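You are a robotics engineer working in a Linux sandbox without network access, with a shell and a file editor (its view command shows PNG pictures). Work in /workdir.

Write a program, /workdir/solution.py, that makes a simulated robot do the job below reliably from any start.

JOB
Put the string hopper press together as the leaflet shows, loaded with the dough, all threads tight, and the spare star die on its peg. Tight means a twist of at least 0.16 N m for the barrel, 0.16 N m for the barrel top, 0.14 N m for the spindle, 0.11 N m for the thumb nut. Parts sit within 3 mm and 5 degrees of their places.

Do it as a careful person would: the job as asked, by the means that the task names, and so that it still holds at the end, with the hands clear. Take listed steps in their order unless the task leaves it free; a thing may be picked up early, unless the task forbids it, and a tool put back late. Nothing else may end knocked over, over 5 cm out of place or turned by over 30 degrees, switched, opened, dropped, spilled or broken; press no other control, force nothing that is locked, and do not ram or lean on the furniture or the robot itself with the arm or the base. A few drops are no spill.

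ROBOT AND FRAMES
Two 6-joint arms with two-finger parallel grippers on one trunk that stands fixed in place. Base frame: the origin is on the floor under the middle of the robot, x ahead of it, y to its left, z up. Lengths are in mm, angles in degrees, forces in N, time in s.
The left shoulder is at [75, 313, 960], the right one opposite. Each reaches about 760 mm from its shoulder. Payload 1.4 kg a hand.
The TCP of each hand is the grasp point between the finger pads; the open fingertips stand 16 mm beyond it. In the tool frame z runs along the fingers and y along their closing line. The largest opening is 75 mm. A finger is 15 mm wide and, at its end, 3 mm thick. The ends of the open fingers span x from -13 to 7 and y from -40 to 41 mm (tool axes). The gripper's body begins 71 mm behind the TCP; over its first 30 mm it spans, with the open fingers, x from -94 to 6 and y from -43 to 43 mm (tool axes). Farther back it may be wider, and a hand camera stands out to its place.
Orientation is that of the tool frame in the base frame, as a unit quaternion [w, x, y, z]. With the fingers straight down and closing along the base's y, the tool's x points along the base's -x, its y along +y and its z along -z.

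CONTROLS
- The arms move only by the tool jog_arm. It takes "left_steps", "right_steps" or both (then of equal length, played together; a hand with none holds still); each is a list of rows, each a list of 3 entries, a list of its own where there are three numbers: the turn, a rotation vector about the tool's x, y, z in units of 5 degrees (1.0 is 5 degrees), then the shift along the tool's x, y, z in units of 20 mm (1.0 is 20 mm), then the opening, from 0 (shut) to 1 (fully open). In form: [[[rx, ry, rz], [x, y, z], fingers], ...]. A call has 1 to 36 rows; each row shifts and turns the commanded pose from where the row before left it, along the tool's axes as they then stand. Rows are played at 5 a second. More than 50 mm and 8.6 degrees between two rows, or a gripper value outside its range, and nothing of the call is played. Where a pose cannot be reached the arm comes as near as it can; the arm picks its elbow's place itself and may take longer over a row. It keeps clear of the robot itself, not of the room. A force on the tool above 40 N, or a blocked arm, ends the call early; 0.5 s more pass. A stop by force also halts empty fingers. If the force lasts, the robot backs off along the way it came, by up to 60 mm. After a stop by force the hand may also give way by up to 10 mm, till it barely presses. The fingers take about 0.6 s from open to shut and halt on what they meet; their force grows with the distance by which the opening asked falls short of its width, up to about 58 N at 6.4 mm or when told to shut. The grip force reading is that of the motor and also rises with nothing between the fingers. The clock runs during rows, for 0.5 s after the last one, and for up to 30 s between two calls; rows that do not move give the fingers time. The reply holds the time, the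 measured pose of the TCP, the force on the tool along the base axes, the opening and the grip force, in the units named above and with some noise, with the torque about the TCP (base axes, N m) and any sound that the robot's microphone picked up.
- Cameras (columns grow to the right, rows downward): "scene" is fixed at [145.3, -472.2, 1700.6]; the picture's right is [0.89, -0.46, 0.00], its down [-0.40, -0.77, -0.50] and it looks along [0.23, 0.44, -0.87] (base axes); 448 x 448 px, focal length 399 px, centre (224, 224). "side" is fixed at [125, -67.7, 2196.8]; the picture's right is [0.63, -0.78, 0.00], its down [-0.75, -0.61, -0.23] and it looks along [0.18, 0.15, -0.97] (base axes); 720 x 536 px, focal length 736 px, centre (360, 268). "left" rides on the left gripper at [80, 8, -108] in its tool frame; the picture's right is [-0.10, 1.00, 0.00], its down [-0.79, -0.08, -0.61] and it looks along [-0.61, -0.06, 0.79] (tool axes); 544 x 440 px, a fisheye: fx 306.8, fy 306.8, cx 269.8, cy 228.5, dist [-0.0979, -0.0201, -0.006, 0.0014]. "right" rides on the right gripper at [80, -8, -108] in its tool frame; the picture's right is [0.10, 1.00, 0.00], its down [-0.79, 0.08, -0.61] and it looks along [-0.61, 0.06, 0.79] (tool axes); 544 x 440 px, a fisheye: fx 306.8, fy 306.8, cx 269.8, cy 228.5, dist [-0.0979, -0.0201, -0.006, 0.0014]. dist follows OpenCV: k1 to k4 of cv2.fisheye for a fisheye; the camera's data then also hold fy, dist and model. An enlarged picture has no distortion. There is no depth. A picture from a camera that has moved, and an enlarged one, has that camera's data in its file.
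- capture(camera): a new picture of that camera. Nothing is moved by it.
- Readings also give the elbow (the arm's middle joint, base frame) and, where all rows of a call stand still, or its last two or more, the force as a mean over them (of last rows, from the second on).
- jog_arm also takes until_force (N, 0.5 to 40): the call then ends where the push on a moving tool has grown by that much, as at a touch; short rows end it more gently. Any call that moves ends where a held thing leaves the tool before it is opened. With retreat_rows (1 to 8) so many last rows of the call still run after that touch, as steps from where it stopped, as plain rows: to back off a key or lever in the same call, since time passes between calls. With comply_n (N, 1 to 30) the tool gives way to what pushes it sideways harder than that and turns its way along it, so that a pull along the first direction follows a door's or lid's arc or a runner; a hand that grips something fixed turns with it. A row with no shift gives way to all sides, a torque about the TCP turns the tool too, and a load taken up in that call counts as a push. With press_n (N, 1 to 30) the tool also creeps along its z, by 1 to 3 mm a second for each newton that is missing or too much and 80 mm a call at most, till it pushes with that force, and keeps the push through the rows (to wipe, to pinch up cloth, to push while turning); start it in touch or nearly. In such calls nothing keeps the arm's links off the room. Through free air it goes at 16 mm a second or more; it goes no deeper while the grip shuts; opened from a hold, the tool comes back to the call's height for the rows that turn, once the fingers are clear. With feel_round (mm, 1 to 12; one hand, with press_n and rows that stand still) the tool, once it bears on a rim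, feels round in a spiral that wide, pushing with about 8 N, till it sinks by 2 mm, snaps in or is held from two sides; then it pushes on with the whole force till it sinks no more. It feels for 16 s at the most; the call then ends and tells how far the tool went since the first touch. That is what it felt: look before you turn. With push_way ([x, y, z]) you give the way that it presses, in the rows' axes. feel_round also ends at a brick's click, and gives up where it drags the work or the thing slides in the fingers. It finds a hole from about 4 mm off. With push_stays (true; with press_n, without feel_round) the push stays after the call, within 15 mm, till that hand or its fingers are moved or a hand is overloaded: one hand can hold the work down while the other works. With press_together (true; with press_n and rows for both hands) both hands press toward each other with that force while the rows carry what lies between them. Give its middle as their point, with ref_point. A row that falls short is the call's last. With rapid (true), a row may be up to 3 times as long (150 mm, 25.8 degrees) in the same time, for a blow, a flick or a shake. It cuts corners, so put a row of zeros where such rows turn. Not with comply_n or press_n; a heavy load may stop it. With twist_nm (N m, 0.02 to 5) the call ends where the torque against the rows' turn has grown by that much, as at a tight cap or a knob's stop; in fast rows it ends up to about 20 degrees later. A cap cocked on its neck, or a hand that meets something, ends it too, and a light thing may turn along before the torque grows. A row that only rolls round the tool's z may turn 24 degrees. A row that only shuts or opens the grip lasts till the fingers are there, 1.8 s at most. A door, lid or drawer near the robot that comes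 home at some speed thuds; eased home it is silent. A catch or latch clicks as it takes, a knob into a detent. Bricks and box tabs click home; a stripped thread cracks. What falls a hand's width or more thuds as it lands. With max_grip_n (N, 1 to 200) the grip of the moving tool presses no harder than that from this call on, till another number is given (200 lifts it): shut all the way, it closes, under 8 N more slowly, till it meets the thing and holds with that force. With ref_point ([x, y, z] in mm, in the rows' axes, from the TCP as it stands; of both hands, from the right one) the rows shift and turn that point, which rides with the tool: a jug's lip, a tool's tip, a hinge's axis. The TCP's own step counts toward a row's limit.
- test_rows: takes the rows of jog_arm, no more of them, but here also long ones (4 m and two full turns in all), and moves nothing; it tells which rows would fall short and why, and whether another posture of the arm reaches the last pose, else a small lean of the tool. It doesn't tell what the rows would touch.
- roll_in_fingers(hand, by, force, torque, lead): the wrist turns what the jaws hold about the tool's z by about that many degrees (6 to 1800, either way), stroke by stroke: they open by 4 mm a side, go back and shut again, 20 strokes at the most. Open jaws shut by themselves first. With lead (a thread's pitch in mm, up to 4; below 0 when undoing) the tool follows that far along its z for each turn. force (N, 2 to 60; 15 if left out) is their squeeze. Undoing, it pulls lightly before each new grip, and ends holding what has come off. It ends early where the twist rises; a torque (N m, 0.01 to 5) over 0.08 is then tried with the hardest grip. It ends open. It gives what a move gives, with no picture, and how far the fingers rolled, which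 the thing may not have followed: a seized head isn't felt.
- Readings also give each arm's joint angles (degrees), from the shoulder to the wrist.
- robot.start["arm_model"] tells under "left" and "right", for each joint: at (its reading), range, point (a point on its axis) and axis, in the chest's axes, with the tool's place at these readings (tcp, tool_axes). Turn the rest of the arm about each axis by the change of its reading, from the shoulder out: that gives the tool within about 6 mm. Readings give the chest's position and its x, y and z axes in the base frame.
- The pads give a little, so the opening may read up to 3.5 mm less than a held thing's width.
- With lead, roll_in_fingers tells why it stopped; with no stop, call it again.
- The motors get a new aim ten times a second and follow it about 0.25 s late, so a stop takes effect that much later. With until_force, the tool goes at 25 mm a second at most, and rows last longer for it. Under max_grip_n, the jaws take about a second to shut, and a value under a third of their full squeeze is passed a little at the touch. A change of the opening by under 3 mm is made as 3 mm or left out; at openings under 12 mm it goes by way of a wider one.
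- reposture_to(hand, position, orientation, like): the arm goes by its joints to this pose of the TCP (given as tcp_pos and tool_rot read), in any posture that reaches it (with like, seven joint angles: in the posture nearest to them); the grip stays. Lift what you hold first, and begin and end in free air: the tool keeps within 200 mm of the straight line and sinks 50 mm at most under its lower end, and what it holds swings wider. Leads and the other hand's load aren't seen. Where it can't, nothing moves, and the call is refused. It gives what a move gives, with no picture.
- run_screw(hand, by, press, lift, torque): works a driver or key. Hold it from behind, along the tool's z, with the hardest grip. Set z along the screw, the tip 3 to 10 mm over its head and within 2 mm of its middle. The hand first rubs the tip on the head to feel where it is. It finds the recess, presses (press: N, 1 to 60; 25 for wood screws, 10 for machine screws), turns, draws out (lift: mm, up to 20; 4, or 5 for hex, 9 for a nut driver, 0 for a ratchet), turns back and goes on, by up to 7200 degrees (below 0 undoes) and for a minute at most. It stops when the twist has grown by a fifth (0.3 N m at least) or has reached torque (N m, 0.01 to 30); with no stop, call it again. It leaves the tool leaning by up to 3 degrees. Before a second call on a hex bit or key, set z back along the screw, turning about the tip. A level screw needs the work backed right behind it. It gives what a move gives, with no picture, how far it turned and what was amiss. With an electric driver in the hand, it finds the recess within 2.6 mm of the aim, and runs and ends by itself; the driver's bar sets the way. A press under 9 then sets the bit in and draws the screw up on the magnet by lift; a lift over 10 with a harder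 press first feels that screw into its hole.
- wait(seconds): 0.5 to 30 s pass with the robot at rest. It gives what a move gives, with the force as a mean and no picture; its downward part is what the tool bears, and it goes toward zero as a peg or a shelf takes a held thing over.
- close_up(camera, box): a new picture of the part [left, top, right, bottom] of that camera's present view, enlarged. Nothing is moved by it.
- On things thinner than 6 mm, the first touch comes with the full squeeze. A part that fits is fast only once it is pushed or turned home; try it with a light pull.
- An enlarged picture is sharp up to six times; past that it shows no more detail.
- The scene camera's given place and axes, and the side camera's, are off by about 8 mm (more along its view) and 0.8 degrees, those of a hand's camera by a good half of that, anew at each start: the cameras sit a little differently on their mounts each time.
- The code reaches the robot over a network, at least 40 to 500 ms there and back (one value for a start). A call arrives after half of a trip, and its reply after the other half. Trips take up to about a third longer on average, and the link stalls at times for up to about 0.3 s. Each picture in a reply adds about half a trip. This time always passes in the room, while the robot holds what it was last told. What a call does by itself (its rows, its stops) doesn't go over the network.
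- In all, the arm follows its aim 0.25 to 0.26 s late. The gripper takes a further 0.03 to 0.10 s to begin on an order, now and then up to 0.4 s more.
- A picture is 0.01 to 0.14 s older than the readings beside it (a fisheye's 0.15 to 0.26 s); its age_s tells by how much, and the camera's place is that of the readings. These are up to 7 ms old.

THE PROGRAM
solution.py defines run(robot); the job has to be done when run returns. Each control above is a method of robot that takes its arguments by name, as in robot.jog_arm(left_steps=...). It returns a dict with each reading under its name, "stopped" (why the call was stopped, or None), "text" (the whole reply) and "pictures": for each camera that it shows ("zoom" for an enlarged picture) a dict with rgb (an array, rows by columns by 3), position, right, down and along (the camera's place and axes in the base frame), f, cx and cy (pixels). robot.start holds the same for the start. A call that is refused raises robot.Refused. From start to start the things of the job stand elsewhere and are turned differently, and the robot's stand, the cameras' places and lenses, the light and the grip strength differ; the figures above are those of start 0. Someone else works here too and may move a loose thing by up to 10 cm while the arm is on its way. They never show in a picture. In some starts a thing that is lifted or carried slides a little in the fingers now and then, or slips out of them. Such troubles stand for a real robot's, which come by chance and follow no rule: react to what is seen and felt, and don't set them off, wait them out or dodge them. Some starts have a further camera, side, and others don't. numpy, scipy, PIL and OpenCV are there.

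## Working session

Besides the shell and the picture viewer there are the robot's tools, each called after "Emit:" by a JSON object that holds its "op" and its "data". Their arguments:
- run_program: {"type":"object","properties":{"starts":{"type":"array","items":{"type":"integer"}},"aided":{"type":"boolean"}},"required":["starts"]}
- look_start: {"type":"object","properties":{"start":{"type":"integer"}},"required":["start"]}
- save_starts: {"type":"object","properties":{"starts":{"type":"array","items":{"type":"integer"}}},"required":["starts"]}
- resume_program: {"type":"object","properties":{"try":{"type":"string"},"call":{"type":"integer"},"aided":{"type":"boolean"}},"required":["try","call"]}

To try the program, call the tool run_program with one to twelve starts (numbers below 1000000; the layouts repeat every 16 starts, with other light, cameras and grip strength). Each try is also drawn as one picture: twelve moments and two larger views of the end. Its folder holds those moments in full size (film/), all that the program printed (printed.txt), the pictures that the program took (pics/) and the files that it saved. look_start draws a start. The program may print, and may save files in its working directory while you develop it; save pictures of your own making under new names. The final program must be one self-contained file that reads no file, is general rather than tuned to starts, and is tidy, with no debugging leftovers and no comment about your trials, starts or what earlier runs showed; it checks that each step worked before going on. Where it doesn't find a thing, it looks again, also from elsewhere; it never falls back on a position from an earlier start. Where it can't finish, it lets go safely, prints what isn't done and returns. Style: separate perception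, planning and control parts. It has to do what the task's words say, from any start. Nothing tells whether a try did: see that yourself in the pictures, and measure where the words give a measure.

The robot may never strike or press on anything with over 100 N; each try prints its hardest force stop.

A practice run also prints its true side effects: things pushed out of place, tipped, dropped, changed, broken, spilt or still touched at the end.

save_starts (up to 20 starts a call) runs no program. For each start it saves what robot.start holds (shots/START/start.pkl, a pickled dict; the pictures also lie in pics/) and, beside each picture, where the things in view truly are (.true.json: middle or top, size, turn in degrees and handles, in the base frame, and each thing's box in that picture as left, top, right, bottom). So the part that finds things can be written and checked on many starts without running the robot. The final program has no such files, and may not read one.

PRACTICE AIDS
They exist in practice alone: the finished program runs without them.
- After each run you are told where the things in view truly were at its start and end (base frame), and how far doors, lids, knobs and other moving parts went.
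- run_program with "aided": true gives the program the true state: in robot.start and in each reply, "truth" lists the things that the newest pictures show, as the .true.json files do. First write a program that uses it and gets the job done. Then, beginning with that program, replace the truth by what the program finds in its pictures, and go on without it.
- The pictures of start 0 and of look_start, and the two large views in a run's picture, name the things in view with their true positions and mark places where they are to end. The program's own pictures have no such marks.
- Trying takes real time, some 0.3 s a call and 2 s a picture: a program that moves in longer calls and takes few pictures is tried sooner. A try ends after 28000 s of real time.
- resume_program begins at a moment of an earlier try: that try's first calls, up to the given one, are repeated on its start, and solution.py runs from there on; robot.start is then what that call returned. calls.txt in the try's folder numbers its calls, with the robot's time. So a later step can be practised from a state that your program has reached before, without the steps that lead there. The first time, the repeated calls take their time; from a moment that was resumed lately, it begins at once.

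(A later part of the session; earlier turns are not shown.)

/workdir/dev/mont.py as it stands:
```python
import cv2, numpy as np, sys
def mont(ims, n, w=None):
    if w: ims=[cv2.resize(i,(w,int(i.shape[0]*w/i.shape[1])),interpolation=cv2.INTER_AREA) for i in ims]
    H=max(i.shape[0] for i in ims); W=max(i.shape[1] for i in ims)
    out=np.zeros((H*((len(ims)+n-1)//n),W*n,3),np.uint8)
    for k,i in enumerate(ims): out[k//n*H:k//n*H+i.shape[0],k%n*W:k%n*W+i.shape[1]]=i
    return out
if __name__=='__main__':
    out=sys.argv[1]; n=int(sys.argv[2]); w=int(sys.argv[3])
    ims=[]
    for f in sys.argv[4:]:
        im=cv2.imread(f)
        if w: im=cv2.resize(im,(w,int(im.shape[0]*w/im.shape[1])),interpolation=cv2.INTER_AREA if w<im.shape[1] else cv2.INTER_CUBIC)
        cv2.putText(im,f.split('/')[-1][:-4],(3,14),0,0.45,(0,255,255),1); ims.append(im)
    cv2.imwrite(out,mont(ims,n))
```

```bash
cd /workdir; cat dev/hooks.py dev/build.sh; for i in 3 4 5 6 7 8 9; do echo "--- x$i"; cat dev/x$i.py; done
```

```text
# ---------------- dev hooks (never part of the final program)
import pickle,time,os,traceback
np.set_printoptions(precision=2,suppress=True,linewidth=170)
LOG=open('dev.log','w',buffering=1);CALLS=[0];PIC=[0];T0=time.time();LAST={};SAVE_RAW=False
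def log(*a): print('[%d]'%CALLS[0],*a,file=LOG)
def say(*a): log(*a);print(*a)
class Counting:
    def __init__(s,robot): s._r=robot;s.start=robot.start;s.Refused=robot.Refused
    def __getattr__(s,n):
        f=getattr(s._r,n)
        def g(**k):
            r=f(**k);CALLS[0]+=1;LAST[n]=r
            for t in r.get('truth',[]) if isinstance(r.get('truth'),list) else []: LAST['T'+t['name']]=t
            extra=[l for l in r['text'].split('\n') if not l.startswith(('clock','left_','right_','chest','left joints','right joints','truth'))]
            if n not in('capture','close_up') and (r.get('stopped') or extra): log('TEXT',n,r.get('stopped'),extra)
            return r
        return g
def overlay(view,bodies):
    im=view.rgb[...,::-1].copy()
    for b in bodies:
        o=Outline(view,b,[x for x in [*view.screens,*bodies] if x is not b])
        if len(o)<1: continue
        _,px,n=o.place();way,w=o.offsets(3)
        for p,a,b in zip(px,way,w):
            cv2.circle(im,tuple(np.round(p*16).astype(int)),12,(255,255,0) if b>0 and abs(a)<1.5 else (255,0,255),-1,cv2.LINE_AA,4)
    return im[::-1,::-1].copy()
_fit=fit_edges
def fit_edges(view,expected,spread,obstacles=(),slide=0.0,reach=8.0):
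    r=_fit(view,expected,spread,obstacles,slide,reach)
    import sys
    who=sys._getframe(1).f_code.co_name
    if who!='search':
        if not hasattr(view,'n'): view.n=CALLS[0];view.drawn=[]
        view.drawn=[d for d in view.drawn if d[0]!=who]+[(who,Group(expected.shapes,r.pose))]
        sc=view.screens;view.screens=sc[:1];im=overlay(view,[d[1] for d in view.drawn]);view.screens=sc
        cv2.imwrite('v%04d.jpg'%view.n,im,[1,92])
        log('fit',who,'sup %.2f'%r.support,'d',difference(r.pose,expected.pose),'sd',np.diag(r.covariance)**.5)
    return r
_note=Arm.note
def note(s,reply):
    _note(s,reply);import sys
    f=sys._getframe(2);who=f.f_code.co_name+'<'+f.f_back.f_code.co_name
    log(s.side[0],who,'t%.0f'%reply['clock'],'tip',apply(s.tool,FINGERTIP).round(1),'lag',s.order-s.joints,'gap',s.gap,reply[s.side+'_grip_force'],'f',np.array(reply.get(s.side+'_mean force',reply[s.side+'_contact_force'])).round(1),'m',reply[s.side+'_moment'])
Arm.note=note
KINDS={k.name:k for k in (STAND,*PARTS)}
ARMKEYS=('first_hold','adrift','mount','joints','order','gap','asked_gap','play','hold','lens')
def dump(job,name):
    w=job.world;r=w.reckoner
    d=dict(calls=CALLS[0],rk=(r.errors,r.covariance,r.stand),fitted={k.name:v for k,v in w.fitted.items()},loose={k.name:v for k,v in w.loose.items()},bare=w.bare,
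      arms={h:({k:getattr(a,k) for k in ARMKEYS},a.held and a.held.name) for h,a in job.arms.items()},start={k:v for k,v in job.robot.start.items() if k!='truth'})
    pickle.dump(d,open(name+'.pkl','wb'));say('CHECKPOINT',name,CALLS[0],'real %.0fs'%(time.time()-T0))
def restore(robot,path):
    d=pickle.load(open(path,'rb'));robot=Counting(robot);robot.start=d['start'];job=Job(robot);w=job.world;r=w.reckoner;CALLS[0]=d['calls']
    r.errors,r.covariance,r.stand=d['rk'];w.fitted={KINDS[k]:v for k,v in d['fitted'].items()};w.loose={KINDS[k]:v for k,v in d['loose'].items()};w.bare=d['bare']
    for h,(a,held) in d['arms'].items():
        for k,v in a.items():
            if k in ARMKEYS: setattr(job.arms[h],k,v)
        job.arms[h].held=held and KINDS[held]
    return job
TRUE={'stand':'press stand','dough':'dough roll'}
def true(kind):
    t=LAST.get('T'+TRUE.get(kind.name,kind.name));return t and (t['centre'],t['foot_top_z'],t['yaw'],t['tilt'])
def guarded(f):
    def run(robot):
        try: f(robot)
        except Exception: say(*[f"{f.name}:{f.lineno}" for f in traceback.extract_tb(__import__("sys").exc_info()[2])],traceback.format_exc().splitlines()[-1][:200])
    return run
def rel(job,kind):
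    t=true(kind);s=true(STAND)
    ring=np.array(s[0][:2])+25*heading(s[2])[:2];seat=ring+kind.seat[0]*heading(s[2])[:2]
    say('TRUE',kind.name,'off',np.array(t[0][:2])-seat,'z',np.array(t[1])-720,'yaw',wrap(t[2]-s[2]),'tilt',t[3])
_look=Arm.look;_place=Arm.place_view;JOB=[];RECS=open('looks.pkl','wb')
def record(s,v):
    if not JOB: return
    w=JOB[0].world
    pickle.dump(dict(n=CALLS[0],side=s.side,f=v.f,centre=v.centre,position=list(v.read),pose=v.pose,tool=s.tool,gap=s.gap,held=s.held and s.held.name,hold=s.hold,stand=w.stand,
      fitted={k.name:x for k,x in w.fitted.items()},loose={k.name:x for k,x in w.loose.items()},truth={k[1:]:t for k,t in LAST.items() if k[0]=='T'}),RECS);RECS.flush()
_vinit=View.__init__
def vinit(s,picture,frame=None): _vinit(s,picture,frame);s.read=picture['position']
View.__init__=vinit
def place(s,v): _place(s,v);record(s,v);return v
Arm.place_view=place
_jinit=Job.__init__
def jinit(s,robot): _jinit(s,robot);JOB[:]=[s]
Job.__init__=jinit
def watch(name):
    f=getattr(Job,name)
    def g(s,arm,kind,*a,**k):
        r=f(s,arm,kind,*a,**k);t=true(kind)
        log('WATCH',name,kind.name,'est z %.1f'%s.world.fitted[kind][2,3],'true',t and (t[1][0]-720,t[2],t[3]),'stand',true(STAND))
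        return r
    setattr(Job,name,g)
watch('grip_anew');watch('tighten')
#!/bin/bash
cd /workdir; cat src/*.py dev/hooks.py "$1" > solution.py; python3 -m py_compile solution.py
--- x3
@guarded
def run(robot):
    job=restore(robot,'/workdir/runs/019_start0/dies.pkl');w=job.world
    a=job.arms['right'];k=BARREL
    def lags():
        q=reach(a,hand_pose(np.array([380,-120,940.]),30,10));job.travel(a,q);L=[]
        for s in (1,-1)*4:
            a.follow([q+s*np.array([3,3,4,4,4,4])*(1+.1*len(L))]);L.append(a.order-a.joints)
        L=np.array(L);say('centre',L.mean(0),'half',(L[::2].mean(0)-L[1::2].mean(0))/2,'sd',L[::2].std(0),'lever',np.degrees(a.chain.forward(q)[1][2])/1000)
    lags();yaw=job.take(a,k);lags();job.bring(a,yaw)
    job.line_up(a,yaw);say(k.name,'lean',lean_of(a.load().pose),'off',a.load().position-job.mouth(k))
    dump(job,'barrel');rel(job,k)
    for i in range(3):
        a.sink(7);job.see_press(a,around(job.mouth(k),50));say('off',a.load().position-job.mouth(k),lean_of(a.load().pose));rel(job,k)
    dump(job,'barrel2')
--- x4
@guarded
def run(robot):
    job=Job(Counting(robot));a=job.arms['left'];rng=np.random.default_rng(0)
    def mid(q,tag):
        out=[]
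        for s in (1,-1):
            a.send([q-s*4*np.array([1,1,-1,1,1,1])],rest=1);a.send(np.linspace(a.order,q,5)[1:],rest=3);out.append(q-a.joints)
        say(tag,'bias',np.mean(out,0),'fric',np.abs(out[0]-out[1])/2)
    P=[reach(a,hand_pose(np.array(p,float),outward(a,np.array(p,float))+y,t)) for p,y,t in (((330,380,930),0,10),((440,250,830),0,5),((300,150,800),30,10),((480,330,940),-30,25))]
    a.send([P[0]])
    mid(P[0],'first');mid(P[1],'P1')
    for k in range(2):
        for i in range(6):
            a.follow([P[i%4]+rng.normal(0,3,6)*[1,.3,.3,1,3,8] for i in range(i,i+2)],free=False)
        a.send([P[0]]);mid(P[0],'walked')
    a.send([P[1]]);mid(P[1],'P1')
    T=a.chain.forward(P[0])[0];q=Rotation.from_matrix(T[:3,:3]).as_quat()
    a.send([P[0]])
    r=job.robot.reposture_to(hand='left',position=T[:3,3].tolist(),orientation=[q[3],*q[:3]]);a.order=P[0];a.note(r);say('rep',P[0]-a.joints)
    for i in range(4): a.send([P[i]]);mid(P[i],'P%d'%i)
    r=job.robot.test_rows(left_steps=[[[0,0,0],[0,0,0],1],[[0,0,0],[0,0,30],1]]);say(r['text'][-400:])
--- x5
@guarded
def run(robot):
    job=Job(Counting(robot));a=job.arms['right'];rng=np.random.default_rng(1)
    a.bias=np.array([0,0,-.1,0,0,0.]);a.friction=fr=np.array([.27,.7,.55,.45,.4,.35])
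    res={m:[] for m in 'ABC'}
    for trial in range(24):
        tip=np.array([330+rng.uniform(0,60),-250+rng.uniform(-50,50),900+rng.uniform(0,80)])
        goal=hand_pose(tip,rng.uniform(-50,50),10);q=reach(a,goal)
        a.follow([q],free=False);mode='ABC'[trial%3]
        lagk=np.zeros(6)+.35;out=[];base=a.joints+a.bias;prev=np.zeros(6);stuck=np.zeros(6)
        for it in range(10):
            tool,rates=a.forward(a.joints)[:2]
            rates=carry_twist(tool[:3,3],apply(tool,FINGERTIP))@rates
            miss=a.miss(goal,FINGERTIP);out.append(round(norm(miss[:2]),1))
            if norm(miss[:2])<.45: break
            ch=np.zeros(6);ch[WRIST]=np.linalg.solve(rates[:2,WRIST],miss[:2])
            act=np.abs(ch)*np.linalg.norm(rates[:2],axis=0)>.3
            mid=a.joints+a.bias;j0=a.joints.copy()
            if mode=='A':
                way=np.sign(ch)*act;stuck=stuck*(way==prev)
                a.send([mid+ch*act+way*(.3+stuck)],rest=1)
                stuck=(stuck+.15)*(np.abs(a.joints-j0)<.08);prev=way
            else:
                way=np.where(prev!=0,prev,np.sign(ch))*act;prev=np.where(act,way,prev)
                end=mid+ch*act+way*lagk;top=end-way*(2.0 if mode=='B' else 3.0)
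                a.send([top,top,*(np.linspace(top,end,3)[1:] if mode=='B' else [end])],rest=2)
                lagk+=.7*(j0+ch-a.joints)*way
        res[mode].append(len(out)-1);log(trial,mode,out);say(mode,*out)
    say(res)
--- x6
def tr(a,k):
    r=LAST['jog_arm'];t=true(k);s=true(STAND)
    return 'z %s yaw %d tilt %d stand %d lag6 %.2f mz %.2f fz %.1f'%(t[1][1],t[2],t[3],s[2],(a.order-a.joints)[5],r[a.side+'_moment'][2],r[a.side+'_contact_force'][2])
def spin(job,a,base,a0,a1,push,step=8,**o):
    c=job.world.stand[:3,3];n=1+int(abs(a1-a0)/step);q=a.joints;P=[]
    for an in np.linspace(a0,a1,n+1):
        q=reach(a,turned(base,UP*an,c),q,.5);P.append(q)
    P=np.array(P);ways=np.tanh(np.diff(P,axis=0)/.4)
    return a.send([q+a.lead(q,push)+FRICTION*w for q,w in zip(P[1:],ways)],**o)
@guarded
def run(robot):
    job=restore(robot,'/workdir/runs/020_start0/barrel2.pkl');w=job.world
    a=job.arms['right'];k=BARREL;c=w.stand[:3,3]
    base=a.tool;a.held=None
    an=0
    for stroke in range(8):
        st=spin(job,a,base,an,-90,2,twist_nm=.15);an=-90;say(stroke,st,tr(a,k))
        if st: break
        a.set_gap(k.width+12);spin(job,a,base,an,90,0);an=90;a.set_gap(0,40)
        if stroke==5: dump(job,'last')
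    say(LAST['jog_arm']['text'][:900]);j=a.joints.copy()
    a.send([a.order],rest=4);say(tr(a,k),a.joints-j)
    a.set_gap(k.width+12);say(tr(a,k),a.joints-j)
    for d in (3,-3,3,-3):
        a.follow([j+np.array([0,-2,0,0,0,0])+np.array([0,0,0,0,0,d*3])]);say(a.order-a.joints)
--- x7
def step(job,k,check=True):
    w=job.world;a=job.arms[HANDS[k]];o=job.arms['left' if a.side=='right' else 'right']
    if norm(o.tool[:2,3]-w.stand[:2,3])<250: job.park(o)
    try: yaw=job.take(a,k)
    except Trouble as t:
        say(t);job.middle=114;del w.loose[k];say(job.survey(a,[k]));yaw=job.take(a,k)
    job.bring(a,yaw);job.enter(a,yaw);say(k.name,'entered',a.load().position-job.mouth(k));rel(job,k)
    dump(job,k.name.split()[-1]+'_in')
    if k.pitch: say(np.array(job.screw_in(a)))
    else: job.lower(a,yaw)
    job.let_go(a);w.fitted[k]=pose(k.seat);job.see_press(a,around(job.mouth(k),60));rel(job,k)
    dump(job,k.name.split()[-1])
@guarded
def run(robot):
    job=restore(robot,'/workdir/runs/023_start0/barrel.pkl');w=job.world
    for k in (DOUGH,PISTON,TOP): step(job,k)
--- x8
def run(robot):
    r=Counting(robot)
    def g(gap,**o):
        x=r.jog_arm(left_steps=[[[0,0,0],[0,0,0],gap/75]]*6,**o);say(gap,o,x['left_finger_gap'],x['left_grip_force'],[l for l in x['text'].split('\n') if not l.startswith(('clock','left','right','chest'))])
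    for gap in (43,39.5,36,): g(gap,max_grip_n=200)
    g(50);g(0,max_grip_n=2);g(50);g(0,max_grip_n=3);g(50);g(0,max_grip_n=4);g(0,max_grip_n=6);g(0,max_grip_n=10)
    cv2.imwrite('a.jpg',r.capture(camera='left')['pictures']['left']['rgb'][...,::-1])
    g(60);cv2.imwrite('b.jpg',r.capture(camera='left')['pictures']['left']['rgb'][...,::-1])
--- x9
@guarded
def run(robot):
    job=restore(robot,'/workdir/runs/034_start0/n_in.pkl');w=job.world;w.fitted[HANDLE][2,3]=234
    k=NUT;a=job.arms['right']
    job.screw_in(a);rel(job,k);dump(job,'n_tight')
    aim=a.tool
    for i in range(25):
        aim,st=job.turn(a,aim,-2,k.pitch);r=LAST['jog_arm']
        if i%3==2:
            a.look(around(apply(a.tool,FINGERTIP),80));say(i,a.twist,*[true(x)[2] for x in (NUT,HANDLE,SPINDLE,TOP,BARREL,STAND)],true(NUT)[1])
```

```bash
cd /workdir; cat dev/core.py dev/looks.py dev/truth.py dev/k5.py dev/k4.py; ls runs | tail -20; python3 dev/k5.py 2>&1 | head -5; cd dev; python3 k5.py
```

```text
import glob,os,sys,pickle,json,time
_d=os.path.dirname(os.path.abspath(__file__))
for _f in sorted(glob.glob(_d+'/../src/*.py')): exec(compile(open(_f).read(),_f,'exec'))
np.set_printoptions(precision=2,suppress=True,linewidth=170)
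from mont import mont
def overlay(view,bodies,scale=1,flip=True):
    im=cv2.resize(view.rgb[...,::-1],None,fx=scale,fy=scale,interpolation=cv2.INTER_CUBIC)
    for b in bodies:
        o=Outline(view,b,[x for x in [*view.screens,*bodies] if x is not b])
        if len(o)<1: continue
        _,px,n=o.place();way,w=o.offsets(3)
        for p,a,b in zip(px,way,w):
            cv2.circle(im,tuple(np.round(((p+0.5)*scale-0.5)*16).astype(int)),int(16*0.9),(255,255,0) if b>0 and abs(a)<1.5 else (255,0,255),-1,cv2.LINE_AA,4)
    return im[::-1,::-1].copy() if flip else im
def tool_of(r,h):
    q=r[h+'_tool_rot'];return pose(r[h+'_tcp_pos'],Rotation.from_quat([*q[1:],q[0]]).as_matrix())
TRUE={'stand':'press stand','dough':'dough roll'}
from core import *
from scipy.spatial import cKDTree
KINDS={k.name:k for k in (STAND,*PARTS)}
def looks(run,first=False):
    run=glob.glob('/workdir/runs/%s*'%run)[0];f=open(run+'/looks.pkl','rb');R={}
    while True:
        try: r=pickle.load(f)
        except EOFError: break
        if not(first and r['n'] in R): R[r['n']]=r
    J=[(p,json.load(open(p))) for p in sorted(glob.glob(run+'/pics/*.json')) if 'true' not in p]
    for r in R.values():
        for p,j in J:
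            if np.allclose(j['position'],r['position'],atol=.01) and abs(j['f']-r['f'])<.01 and abs(j['cx']-.5-r['centre'][0])<.01: r['file']=p
    return R
def view_of(r):
    j=json.load(open(r['file']));j['rgb']=cv2.imread(r['file'][:-4]+'png')[...,::-1].copy()
    v=View(j,r['pose'].copy());v.screens=[Group(hand_shapes(r['gap']),r['tool'])];return v
def press_of(r,skip=()):
    return Group([*STAND.shapes,*[Group(KINDS[k].shapes,x) for k,x in r['fitted'].items() if k not in skip]],r['stand'])
def shapefit(make,params,free,items,reaches=(6,4,3,2,2,2),sig=1.5):
    """items: [view, pose, spread(6), obstacles]; make(params,i)->shapes"""
    p0=dict(params);n=len(free);priors=[it[1].copy() for it in items]
    for reach in reaches:
        N=n+6*len(items);H=np.zeros((N,N));g=np.zeros(N);sup=[]
        for i,k in enumerate(free):H[i,i]+=sig**-2;g[i]+=(p0[k]-params[k])/sig**2
        for vi,(v,P,spread,obst) in enumerate(items):
            body=Group(make(params,vi),P);o=Outline(v,body,[*v.screens,*obst]);sup.append(o.support(1.2))
            pts,px,nr=o.place();way,w=o.offsets(reach)
            grad=np.stack([((v.project(pts+0.05*a)-px)*nr).sum(1) for a in np.eye(3)],1)/0.05
            J=np.zeros((len(pts),N));s=slice(n+6*vi,n+6*vi+6);J[:,s]=np.c_[grad,np.radians(np.cross(pts-body.position,grad))]
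            step=max(5/v.scale(body.position),0.5)
            for i,k in enumerate(free):
                Q=dict(params);Q[k]+=1e-4;B=Group(make(Q,vi),P).edges(v.eye,step)[0];d,j=cKDTree(B).query(pts)
                J[:,i]=((B[j]-pts)/1e-4*(d<1e-2)[:,None]*grad).sum(1)
            wt=w/(1+(3*way/reach)**2)**2/1.2**2
            H+=J.T@(J*wt[:,None]);g+=J.T@(way*wt)
            W=np.diag(1/np.square(np.array(spread,float)));H[s,s]+=W;g[s]+=W@difference(priors[vi],P)
        d=np.linalg.solve(H,g);C=np.linalg.inv(H)
        for i,k in enumerate(free):params[k]+=d[i]
        for vi,it in enumerate(items):it[1]=nudged(it[1],d[n+6*vi:n+6*vi+6])
    print(' '.join(f'{k}={params[k]:.2f}({C[i,i]**.5:.2f})' for i,k in enumerate(free)),'\n  support',np.array(sup))
    ims=[overlay(v,[Group(make(params,i),P),*obst]) for i,(v,P,_,obst) in enumerate(items)]
    cv2.imwrite('/tmp/m.jpg',np.hstack([cv2.resize(im,(544,544)) if im.shape[0]!=544 else im for im in ims[:3]]))
from core import *
def things(s,cam=None):
    T={}
    for f in glob.glob(f'shots/{s}/pics/000_{cam or "*"}.true.json'):
        d=json.load(open(f))
        for t in (d if isinstance(d,list) else d['things']):
            n=t['name']
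            if n=='parts tray': n+=str(int(t['centre'][1]>50))
            T[n]=t
    return T
def start(s): return pickle.load(open(f'shots/{s}/start.pkl','rb'))
from truth import *
for s in range(16):
    T=things(s);st=T['press stand'];ring=np.array(st['centre'][:2])+25*heading(st['yaw'])[:2]
    S=start(s);feet=[np.array(S['arm_model'][h]['point'][0])[:2]+S['chest position'][:2] for h in SIDES]
    tr=[(t['centre'][:2],t['yaw']) for n,t in T.items() if n.startswith('parts tray')]
    far={n:int(norm(np.array(T[n]['centre'][:2])-feet[1])) for n in ('spindle','cross handle','thumb nut','barrel','piston') if n in T}
    print(s,ring.round(),st['yaw'],[int(norm(ring-f)) for f in feet],tr,list(far.values()),S['chest position'])
from core import *
d=pickle.load(open('/workdir/runs/029_start0/top.pkl','rb'))
class R: start=d['start']
job=Job(R);a=job.arms['right'];print(a.foot,a.chain.low,a.chain.high)
for z in (950,975,1000):
  for dist in (420,445,470,495,520):
    row=[]
    for tilt in (10,15,20,25,30,35):
        p=a.foot*(1,1,0)+dist*heading(48)+UP*z
        ok=[o for o in range(-120,121,10) if reach(a,hand_pose(p,48+o,tilt),margin=5) is not None]
        row.append('%2d:%4d..%4d'%(tilt,min(ok),max(ok)) if ok else '%2d:     -    '%tilt)
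    print(z,dist,' '.join(row))
017_start5
018_start5
018_start7
019_start0
020_start0
021_start0
022_start0
023_start0
024_start0
025_start0
026_start0
027_start0
028_start0
029_start0
030_start0
031_start0
032_start0
033_start0
034_start0
035_start0
0 [495. 117.] 172.0 [471, 602] [([512.0, 376.0], -93.0), ([484.0, -162.0], -83.0)] [519, 448, 365, 537, 391] [0.1, 0.1, 959.9]
1 [518.  25.] -79.0 [533, 561] [([374.0, 306.0], -87.0), ([380.0, -213.0], -88.0)] [404, 334, 250, 424, 282] [-0.0, 0.1, 960.3]
2 [496.  75.] 75.0 [491, 575] [([459.0, -218.0], -92.0), ([476.0, 311.0], -91.0)] [479, 409, 325, 501, 356] [-0.2, 0.2, 959.9]
3 [554.  36.] -33.0 [559, 597] [([512.0, -220.0], -88.0), ([556.0, 328.0], -86.0)] [535, 459, 380, 547, 397] [-0.0, -0.0, 960.1]
4 [460. 157.] 25.0 [424, 606] [([439.0, -114.0], -90.0), ([431.0, 412.0], -89.0)] [480, 427, 335, 521, 392] [0.0, 0.1, 959.9]Traceback (most recent call last):
  File "/workdir/dev/k5.py", line 3, in <module>
    T=things(s);st=T['press stand'];ring=np.array(st['centre'][:2])+25*heading(st['yaw'])[:2]
                   ~^^^^^^^^^^^^^^^
KeyError: 'press stand'
```

View /workdir/start0/pics/000_scene.png

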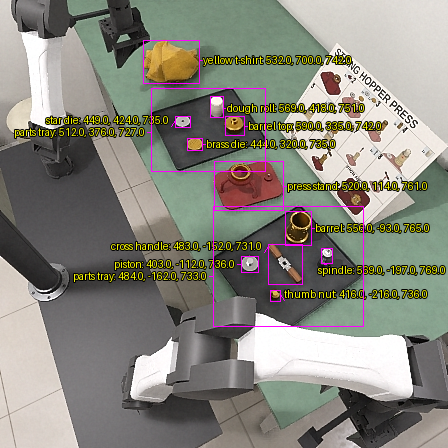

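View /workdir/dev/leaf.png

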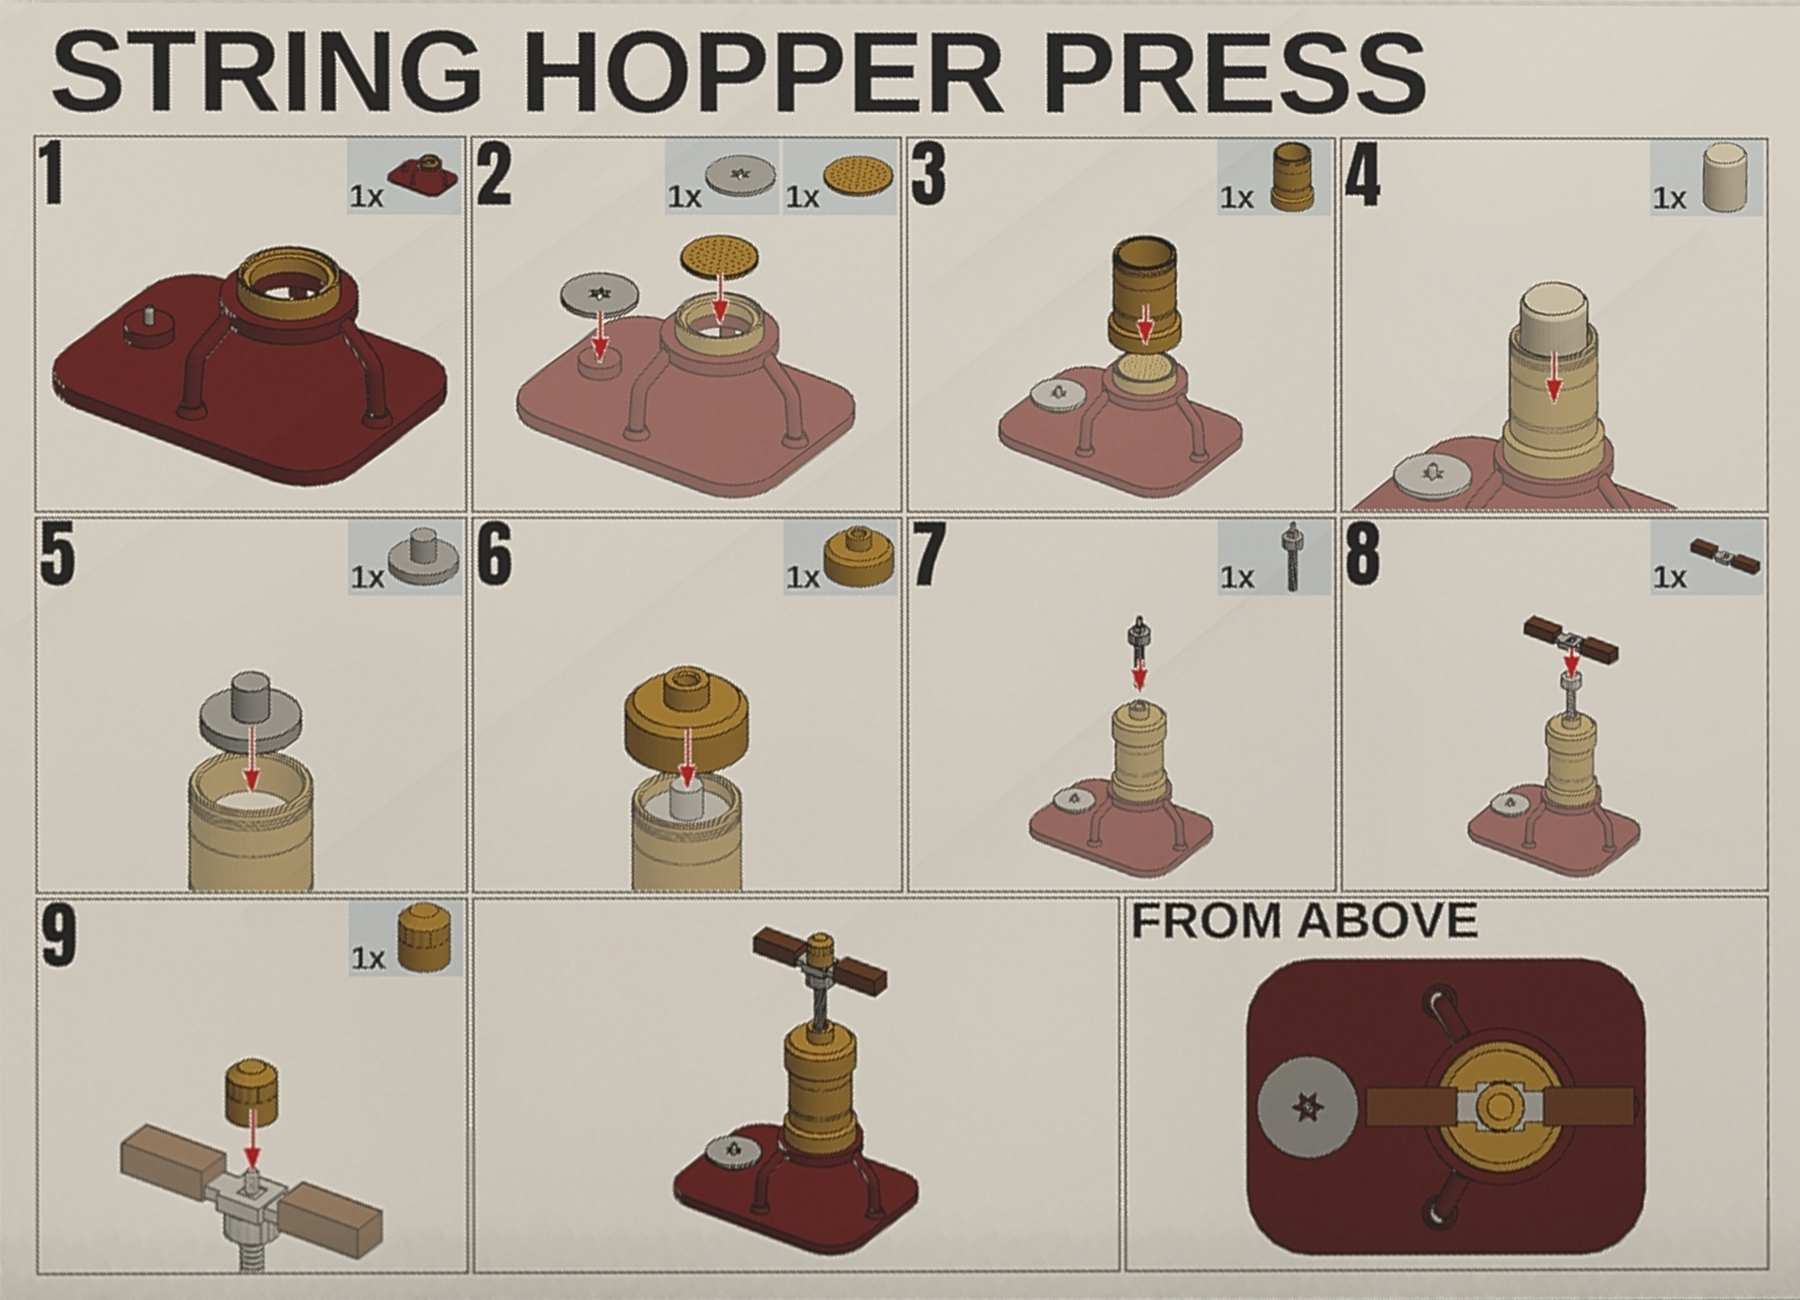

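```bash
cd /workdir; python3 dev/k5.py; python3 dev/k4.py; cat shots/0/pics/000_side.true.json | head -c 2500; echo; cat runs/035_start0/printed.txt | tail -30; ls runs/035_start0 | head
```

```text
0 [495. 117.] 172.0 [471, 602] [([512.0, 376.0], -93.0), ([484.0, -162.0], -83.0)] [519, 448, 365, 537, 391] [0.1, 0.1, 959.9]
1 [518.  25.] -79.0 [533, 561] [([374.0, 306.0], -87.0), ([380.0, -213.0], -88.0)] [404, 334, 250, 424, 282] [-0.0, 0.1, 960.3]
2 [496.  75.] 75.0 [491, 575] [([459.0, -218.0], -92.0), ([476.0, 311.0], -91.0)] [479, 409, 325, 501, 356] [-0.2, 0.2, 959.9]
3 [554.  36.] -33.0 [559, 597] [([512.0, -220.0], -88.0), ([556.0, 328.0], -86.0)] [535, 459, 380, 547, 397] [-0.0, -0.0, 960.1]
4 [460. 157.] 25.0 [424, 606] [([439.0, -114.0], -90.0), ([431.0, 412.0], -89.0)] [480, 427, 335, 521, 392] [0.0, 0.1, 959.9]
5 [534. -32.] -98.0 [578, 544] [([482.0, 271.0], -96.0), ([461.0, -258.0], -89.0)] [481, 404, 326, 490, 339] [0.1, 0.1, 960.0]
6 [499. 135.] 93.0 [468, 617] [([477.0, 381.0], -89.0), ([469.0, -163.0], -88.0)] [498, 434, 346, 526, 385] [0.0, -0.1, 960.0]
7 [532.  16.] 130.0 [550, 568] [([479.0, -274.0], -89.0), ([511.0, 276.0], -94.0)] [500, 420, 345, 505, 353] [-0.1, -0.0, 960.1]
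8 [598.  81.] 6.0 [580, 658] [([486.0, 325.0], -87.0), ([472.0, -208.0], -96.0)] [488, 425, 337, 518, 378] [-0.0, 0.0, 959.8]
9 [514. 128.] -103.0 [486, 624] [([418.0, -121.0], -81.0), ([427.0, 441.0], -85.0)] [467, 404, 316, 497, 357] [-0.1, -0.1, 959.9]
10 [573. -64.] -111.0 [629, 564] [([477.0, -303.0], -88.0), ([480.0, 215.0], -90.0)] [500, 416, 347, 498, 344] [0.1, -0.0, 960.0]
11 [538. 179.] 19.0 [492, 676] [([480.0, 415.0], -90.0), ([487.0, -109.0], -89.0)] [529, 471, 381, 564, 429] [0.1, 0.0, 959.9]
12 [483.  75.] 124.0 [479, 565] [([424.0, -218.0], -93.0), ([430.0, 315.0], -90.0)] [443, 376, 290, 468, 327] [-0.2, -0.0, 960.1]
13 [505. -37.] 172.0 [558, 517] [([405.0, -279.0], -92.0), ([437.0, 231.0], -92.0)] [423, 346, 268, 434, 284] [-0.1, 0.1, 960.0]
14 [518. 119.] -176.0 [492, 620] [([502.0, 357.0], -88.0), ([474.0, -175.0], -89.0)] [501, 435, 349, 526, 384] [-0.0, -0.0, 960.0]
15 [554.  32.] 8.0 [561, 595] [([421.0, 329.0], -89.0), ([418.0, -222.0], -86.0)] [442, 367, 287, 456, 308] [-0.0, -0.0, 960.1]
[  60.1 -299.9  919. ] [-148.  -88.    2.  -88.    2. -118.] [173. 118. 175.  88. 178. 118.]
950 420 10: -80..  80 15: -80..  80 20: -80..  80 25: -80..  80 30: -80..  80 35: -80..  80
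950 445 10: -50..  50 15: -70..  70 20: -70..  70 25: -70..  70 30: -70..  70 35: -70..  70
950 470 10:     -     15: -50..  50 20: -60..  60 25: -70..  70 30: -70..  70 35: -70..  70
950 495 10:     -     15:     -     20: -40..  40 25: -60..  60 30: -60..  60 35: -60..  60
950 520 10:     -     15:     -     20:     -     25: -40..  40 30: -50..  50 35: -60..  60
975 420 10: -40..  40 15: -60..  60 20: -70..  70 25: -70..  70 30: -70..  70 35: -70..  70
975 445 10:     -     15: -40..  40 20: -60..  60 25: -60..  60 30: -70..  70 35: -70..  70
975 470 10:     -     15:     -     20: -50..  50 25: -60..  60 30: -60..  60 35: -60..  60
975 495 10:     -     15:     -     20: -20..  20 25: -40..  40 30: -50..  50 35: -60..  60
975 520 10:     -     15:     -     20:     -     25: -10..  10 30: -40..  40 35: -50..  50
1000 420 10:     -     15: -40..  40 20: -50..  50 25: -60..  60 30: -60..  60 35: -70..  70
1000 445 10:     -     15:     -     20: -40..  40 25: -50..  50 30: -60..  60 35: -60..  60
1000 470 10:     -     15:     -     20: -20..  20 25: -40..  40 30: -50..  50 35: -60..  60
1000 495 10:     -     15:     -     20:     -     25: -30..  30 30: -40..  40 35: -50..  50
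1000 520 10:     -     15:     -     20:     -     25:     -     30: -20..  20 35: -40..  40
{"time_s": 0.0, "things": [{"name": "press stand", "centre": [520.0, 114.0, 761.0], "size": [184.0, 136.0, 82.0], "yaw": 172.0, "tilt": 0, "foot_top_z": [720.0, 802.0], "box": [362, 190, 460, 284]}, {"name": "brass die", "centre": [444.0, 320.0, 735.0], "size": [47.0, 47.0, 3.0], "yaw": -93.0, "tilt": 0, "foot_top_z": [734.0, 737.0], "box": [300, 191, 322, 213]}, {"name": "star die", "centre": [449.0, 424.0, 735.0], "size": [47.0, 47.0, 3.0], "yaw": -93.0, "tilt": 0, "foot_top_z": [734.0, 737.0], "box": [263, 160, 285, 181]}, {"name": "dough roll", "centre": [569.0, 418.0, 751.0], "size": [41.0, 41.0, 54.0], "yaw": -93.0, "tilt": 0, "foot_top_z": [724.0, 778.0], "box": [302, 114, 323, 141]}, {"name": "piston", "centre": [403.0, -112.0, 736.0], "size": [43.0, 43.0, 24.0], "yaw": -83.0, "tilt": 0, "foot_top_z": [724.0, 748.0], "box": [453, 338, 475, 360]}, {"name": "cross handle", "centre": [483.0, -152.0, 731.0], "size": [124.0, 22.0, 15.0], "yaw": -83.0, "tilt": 0, "foot_top_z": [724.0, 739.0], "box": [476, 311, 534, 350]}, {"name": "barrel", "centre": [556.0, -93.0, 765.0], "size": [62.0, 62.0, 82.0], "yaw": -83.0, "tilt": 0, "foot_top_z": [724.0, 806.0], "box": [487, 262, 524, 299]}, {"name": "barrel top", "centre": [590.0, 335.0, 742.0], "size": [61.0, 61.0, 36.0], "yaw": -64.0, "tilt": 0, "foot_top_z": [724.0, 760.0], "box": [335, 132, 364, 162]}, {"name": "spindle", "centre": [569.0, -197.0, 769.0], "size": [24.0, 24.0, 90.0], "yaw": -83.0, "tilt": 0, "foot_top_z": [724.0, 814.0], "box": [547, 299, 563, 312]}, {"name": "thumb nut", "centre": [416.0, -216.0, 736.0], "size": [22.0, 22.0, 24.0], "yaw": -83.0, "tilt": 0, "foot_top_z": [724.0, 748.0], "box": [504, 370, 518, 383]},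 {"name": "yellow t-shirt", "centre": [532.0, 700.0, 742.0], "corners": [[638.0, 731.0, 730.0], [477.0, 816.0, 725.0], [421.0, 682.0, 735.0], [535.0, 605.0, 736.0]], "top_z": 785.0, "own_corners": [[481.0, 676.0, 723.0], [536.0, 706.0, 722.0], [565.0, 638.0, 721.0], [488.0, 815.0, 721.0]], "lies_open": 0.22, "neck": [578.0, 735.0, 722.0], "box": [174, 25, 245, 108]}, {"name": "parts tray", "centre": [512.0, 376.0, 727.0], "size": [260.0, 300.0, 14.0], "yaw": -93.0, "tilt": 0, "foot_top_z": [720.0, 734.0], "box": [220, 79, 402, 252]}, {"name": "parts tray", "centre": [484.0, -162.0, 733.0], "size": [260.0, 300.0, 26.0], "yaw": -83.0, "tilt": 0, "foot_top_z": [720.0, 746.0], "box": [417, 240, 600, 431]}]}
TRUE thumb nut off [ 0.98 -0.13] z [242. 266.] yaw 155.0 tilt 0
CHECKPOINT n_tight 684 real 715s
2 0.33 -26.0 -172.0 4.0 -28.0 -22.0 -178.0 [962.0, 986.0]
5 0.34 -30.0 -176.0 0.0 -31.0 -23.0 -178.0 [962.0, 986.0]
8 0.37 -35.0 -180.0 -4.0 -35.0 -24.0 -178.0 [962.0, 986.0]
11 0.28 -36.0 -180.0 -4.0 -35.0 -24.0 -178.0 [962.0, 986.0]
14 0.23 -36.0 -180.0 -4.0 -35.0 -24.0 -178.0 [962.0, 986.0]
17 0.14 -36.0 -180.0 -4.0 -35.0 -24.0 -178.0 [962.0, 986.0]
20 0.17 -36.0 -180.0 -4.0 -35.0 -24.0 -178.0 [962.0, 986.0]
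23 0.33 -36.0 -180.0 -4.0 -35.0 -24.0 -178.0 [962.0, 986.0]
calls.txt
dev.log
film
film.png
looks.pkl
n_tight.pkl
pics
printed.txt
solution.py
v0511.jpg
```

```bash
cd /workdir; grep -nE '^\[(51[5-9]|52[0-9]|530)\]' runs/035_start0/dev.log | cut -c1-260; sed -n 1,3p runs/035_start0/calls.txt | cut -c1-300; grep -E '^ *52[3-6]' runs/035_start0/calls.txt | cut -c1-400; grep -E "WATCH|tighten" runs/035_start0/dev.log | tail -22 | cut -c1-230
```

```text
10:[515] r swing<turn t1026 tip [364.2  52.3 980.6] lag [ 0.08  2.34 -1.87  1.86  0.61  0.38] gap 20.3 31.1 f [-6.1 -8.  -0.1] m [-0.09, 0.03, 0.05]
11:[516] r set_gap<grip_anew t1028 tip [364.4  52.5 981.4] lag [ 0.11  2.29 -1.61  1.77  0.7   0.53] gap 36.4 0.0 f [2.7 3.7 2.6] m [-0.02, 0.06, -0.03]
12:[517] r swing<turn t1032 tip [363.   53.2 983.1] lag [-0.16  1.05 -1.36  0.8  -0.3  -0.27] gap 36.4 0.0 f [-5.2 -3.8 -3.1] m [-0.06, -0.01, -0.1]
13:[518] r settle<grip_anew t1033 tip [364.9  53.6 980. ] lag [ 0.01  0.68 -0.33  0.08  0.4  -0.03] gap 36.4 0.0 f [3.4 4.  4.5] m [-0.05, 0.09, -0.02]
14:[519] r set_gap<grip t1036 tip [364.7  53.5 977.4] lag [-0.    0.44 -0.48  0.13  0.39 -0.07] gap 20.7 34.3 f [2.2 2.5 3. ] m [-0.07, -0.02, -0.03]
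15:[519] WATCH grip_anew thumb nut est z 246.8 true (247.0, 169.0, 0) stand ([396.0, 54.0, 761.0], [720.0, 802.0], -178.0, 0)
16:[520] r swing<turn t1040 tip [365.2  52.6 976.9] lag [ 0.18  1.98 -1.91  2.1   0.76  0.45] gap 20.7 34.2 f [-1.3 -2.2  2. ] m [-0.04, -0.02, 0.05]
17:[521] r set_gap<grip_anew t1042 tip [364.4  50.8 973. ] lag [ 0.22  1.23 -1.4   1.28  0.74  0.49] gap 35.6 0.1 f [-4.7 -6.4 -3.1] m [0.07, -0.02, 0.05]
18:[522] r swing<turn t1046 tip [362.8  53.9 982. ] lag [-0.24  1.7  -2.69  1.84 -0.45 -0.34] gap 35.6 0.1 f [-8.6 -7.3 -5. ] m [0.01, -0.02, -0.04]
19:[523] r set_gap<grip t1048 tip [364.5  54.3 982.2] lag [-0.12  1.25 -1.86  1.55 -0.4  -0.15] gap 20.3 33.1 f [-6.5 -5.6 -2.3] m [-0.03, -0.12, -0.03]
20:[523] WATCH grip_anew thumb nut est z 246.5 true (247.0, 79.0, 0) stand ([396.0, 54.0, 761.0], [720.0, 802.0], -178.0, 0)
21:[524] r swing<turn t1053 tip [366.7  52.3 981.4] lag [ 0.26  2.75 -2.2   2.58  0.65  0.78] gap 20.3 33.0 f [-4.9 -5.9  0.4] m [-0.11, -0.05, 0.06]
22:[525] TEXT jog_arm None ["right hand out of reach, approached as far as the arm can: row 1 (row 1: the arm can't take that pose from this posture; short by 0.0 mm and 3.0 degrees)"]
23:[525] r set_gap<grip_anew t1055 tip [366.9  52.2 982.2] lag [ 0.33  2.74 -1.98  2.47  0.75  0.84] gap 36.4 0.0 f [ 0.   0.1 -0.1] m [-0.02, 0.04, 0.02]
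24:[526] r swing<turn t1059 tip [364.   53.2 981. ] lag [  0.1    6.48 -11.43   8.36   0.59   0.56] gap 36.4 0.2 f [-5.2 -4.1 -3.2] m [0.0, -0.06, -0.02]
25:[527] r settle<grip_anew t1060 tip [363.6  52.5 976.9] lag [ 0.37  5.23 -9.27  6.9   1.04  1.15] gap 36.4 0.0 f [5.7 6.7 4.9] m [-0.03, 0.06, 0.1]
26:[528] r set_gap<grip t1062 tip [365.2  53.3 975.1] lag [ 0.35  5.18 -9.65  7.56  0.8   1.14] gap 20.7 33.5 f [0.6 0.6 1.6] m [0.0, -0.04, 0.04]
27:[528] WATCH grip_anew thumb nut est z 246.1 true (247.0, -11.0, 0) stand ([396.0, 54.0, 761.0], [720.0, 802.0], -178.0, 0)
28:[529] r swing<turn t1066 tip [366.   52.4 974.2] lag [  0.21   6.34 -10.13   8.63   0.35   1.64] gap 20.7 33.8 f [-4.8 -6.2  0.2] m [-0.12, -0.17, 0.1]
29:[530] r set_gap<grip_anew t1069 tip [366.5  52.3 975. ] lag [  0.25   6.44 -10.16   8.72   0.39   1.81] gap 35.6 0.2 f [0.2 0.4 0.1] m [0.0, 0.03, -0.01]
1 5.6 s jog_arm
2 7.9 s jog_arm
3 11.4 s jog_arm
523 1047.5 s jog_arm
524 1053.0 s jog_arm
525 1055.0 s jog_arm
526 1058.6 s jog_arm
[528] WATCH grip_anew thumb nut est z 246.1 true (247.0, -11.0, 0) stand ([396.0, 54.0, 761.0], [720.0, 802.0], -178.0, 0)
[537] WATCH grip_anew thumb nut est z 246.6 true (246.0, -101.0, 0) stand ([396.0, 54.0, 761.0], [720.0, 802.0], -178.0, 0)
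[541] WATCH grip_anew thumb nut est z 246.2 true (246.0, 169.0, 0) stand ([396.0, 54.0, 761.0], [720.0, 802.0], -178.0, 0)
[549] WATCH grip_anew thumb nut est z 245.9 true (246.0, 79.0, 0) stand ([396.0, 54.0, 761.0], [720.0, 802.0], -178.0, 0)
[556] WATCH grip_anew thumb nut est z 245.5 true (246.0, -11.0, 0) stand ([396.0, 54.0, 761.0], [720.0, 802.0], -178.0, 0)
[565] WATCH grip_anew thumb nut est z 245.3 true (245.0, -101.0, 0) stand ([396.0, 54.0, 761.0], [720.0, 802.0], -178.0, 0)
[573] WATCH grip_anew thumb nut est z 244.9 true (245.0, 170.0, 0) stand ([396.0, 54.0, 761.0], [720.0, 802.0], -178.0, 0)
[581] WATCH grip_anew thumb nut est z 244.5 true (245.0, 80.0, 0) stand ([396.0, 54.0, 761.0], [720.0, 802.0], -178.0, 0)
[589] WATCH grip_anew thumb nut est z 244.1 true (245.0, -10.0, 0) stand ([396.0, 54.0, 761.0], [720.0, 802.0], -178.0, 0)
[598] WATCH grip_anew thumb nut est z 244.2 true (244.0, -101.0, 0) stand ([396.0, 54.0, 761.0], [720.0, 802.0], -178.0, 0)
[606] WATCH grip_anew thumb nut est z 243.9 true (244.0, 169.0, 0) stand ([396.0, 54.0, 761.0], [720.0, 802.0], -178.0, 0)
[614] WATCH grip_anew thumb nut est z 243.5 true (244.0, 74.0, 0) stand ([396.0, 54.0, 761.0], [720.0, 802.0], -178.0, 0)
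[622] WATCH grip_anew thumb nut est z 243.1 true (244.0, -18.0, 0) stand ([396.0, 54.0, 761.0], [720.0, 802.0], -178.0, 0)
[631] WATCH grip_anew thumb nut est z 243.3 true (243.0, -109.0, 0) stand ([396.0, 54.0, 761.0], [720.0, 802.0], -178.0, 0)
[635] WATCH grip_anew thumb nut est z 242.9 true (243.0, 160.0, 0) stand ([396.0, 54.0, 761.0], [720.0, 802.0], -178.0, 0)
[639] WATCH grip_anew thumb nut est z 242.5 true (243.0, 67.0, 0) stand ([396.0, 54.0, 761.0], [720.0, 802.0], -178.0, 0)
[647] WATCH grip_anew thumb nut est z 242.1 true (243.0, -26.0, 0) stand ([396.0, 54.0, 761.0], [720.0, 802.0], -178.0, 0)
[656] WATCH grip_anew thumb nut est z 242.3 true (242.0, -126.0, 0) stand ([396.0, 54.0, 761.0], [720.0, 802.0], -178.0, 0)
[664] WATCH grip_anew thumb nut est z 241.9 true (242.0, 135.0, 0) stand ([396.0, 54.0, 761.0], [720.0, 802.0], -178.0, 0)
[672] WATCH grip_anew thumb nut est z 241.4 true (242.0, 35.0, 0) stand ([396.0, 54.0, 761.0], [720.0, 802.0], -178.0, 0)
[678] WATCH grip_anew thumb nut est z 241.6 true (242.0, -22.0, 0) stand ([396.0, 54.0, 761.0], [720.0, 802.0], -178.0, 0)
[684] WATCH tighten thumb nut est z 241.6 true (242.0, -23.0, 0) stand ([396.0, 54.0, 761.0], [720.0, 802.0], -178.0, 0)
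```

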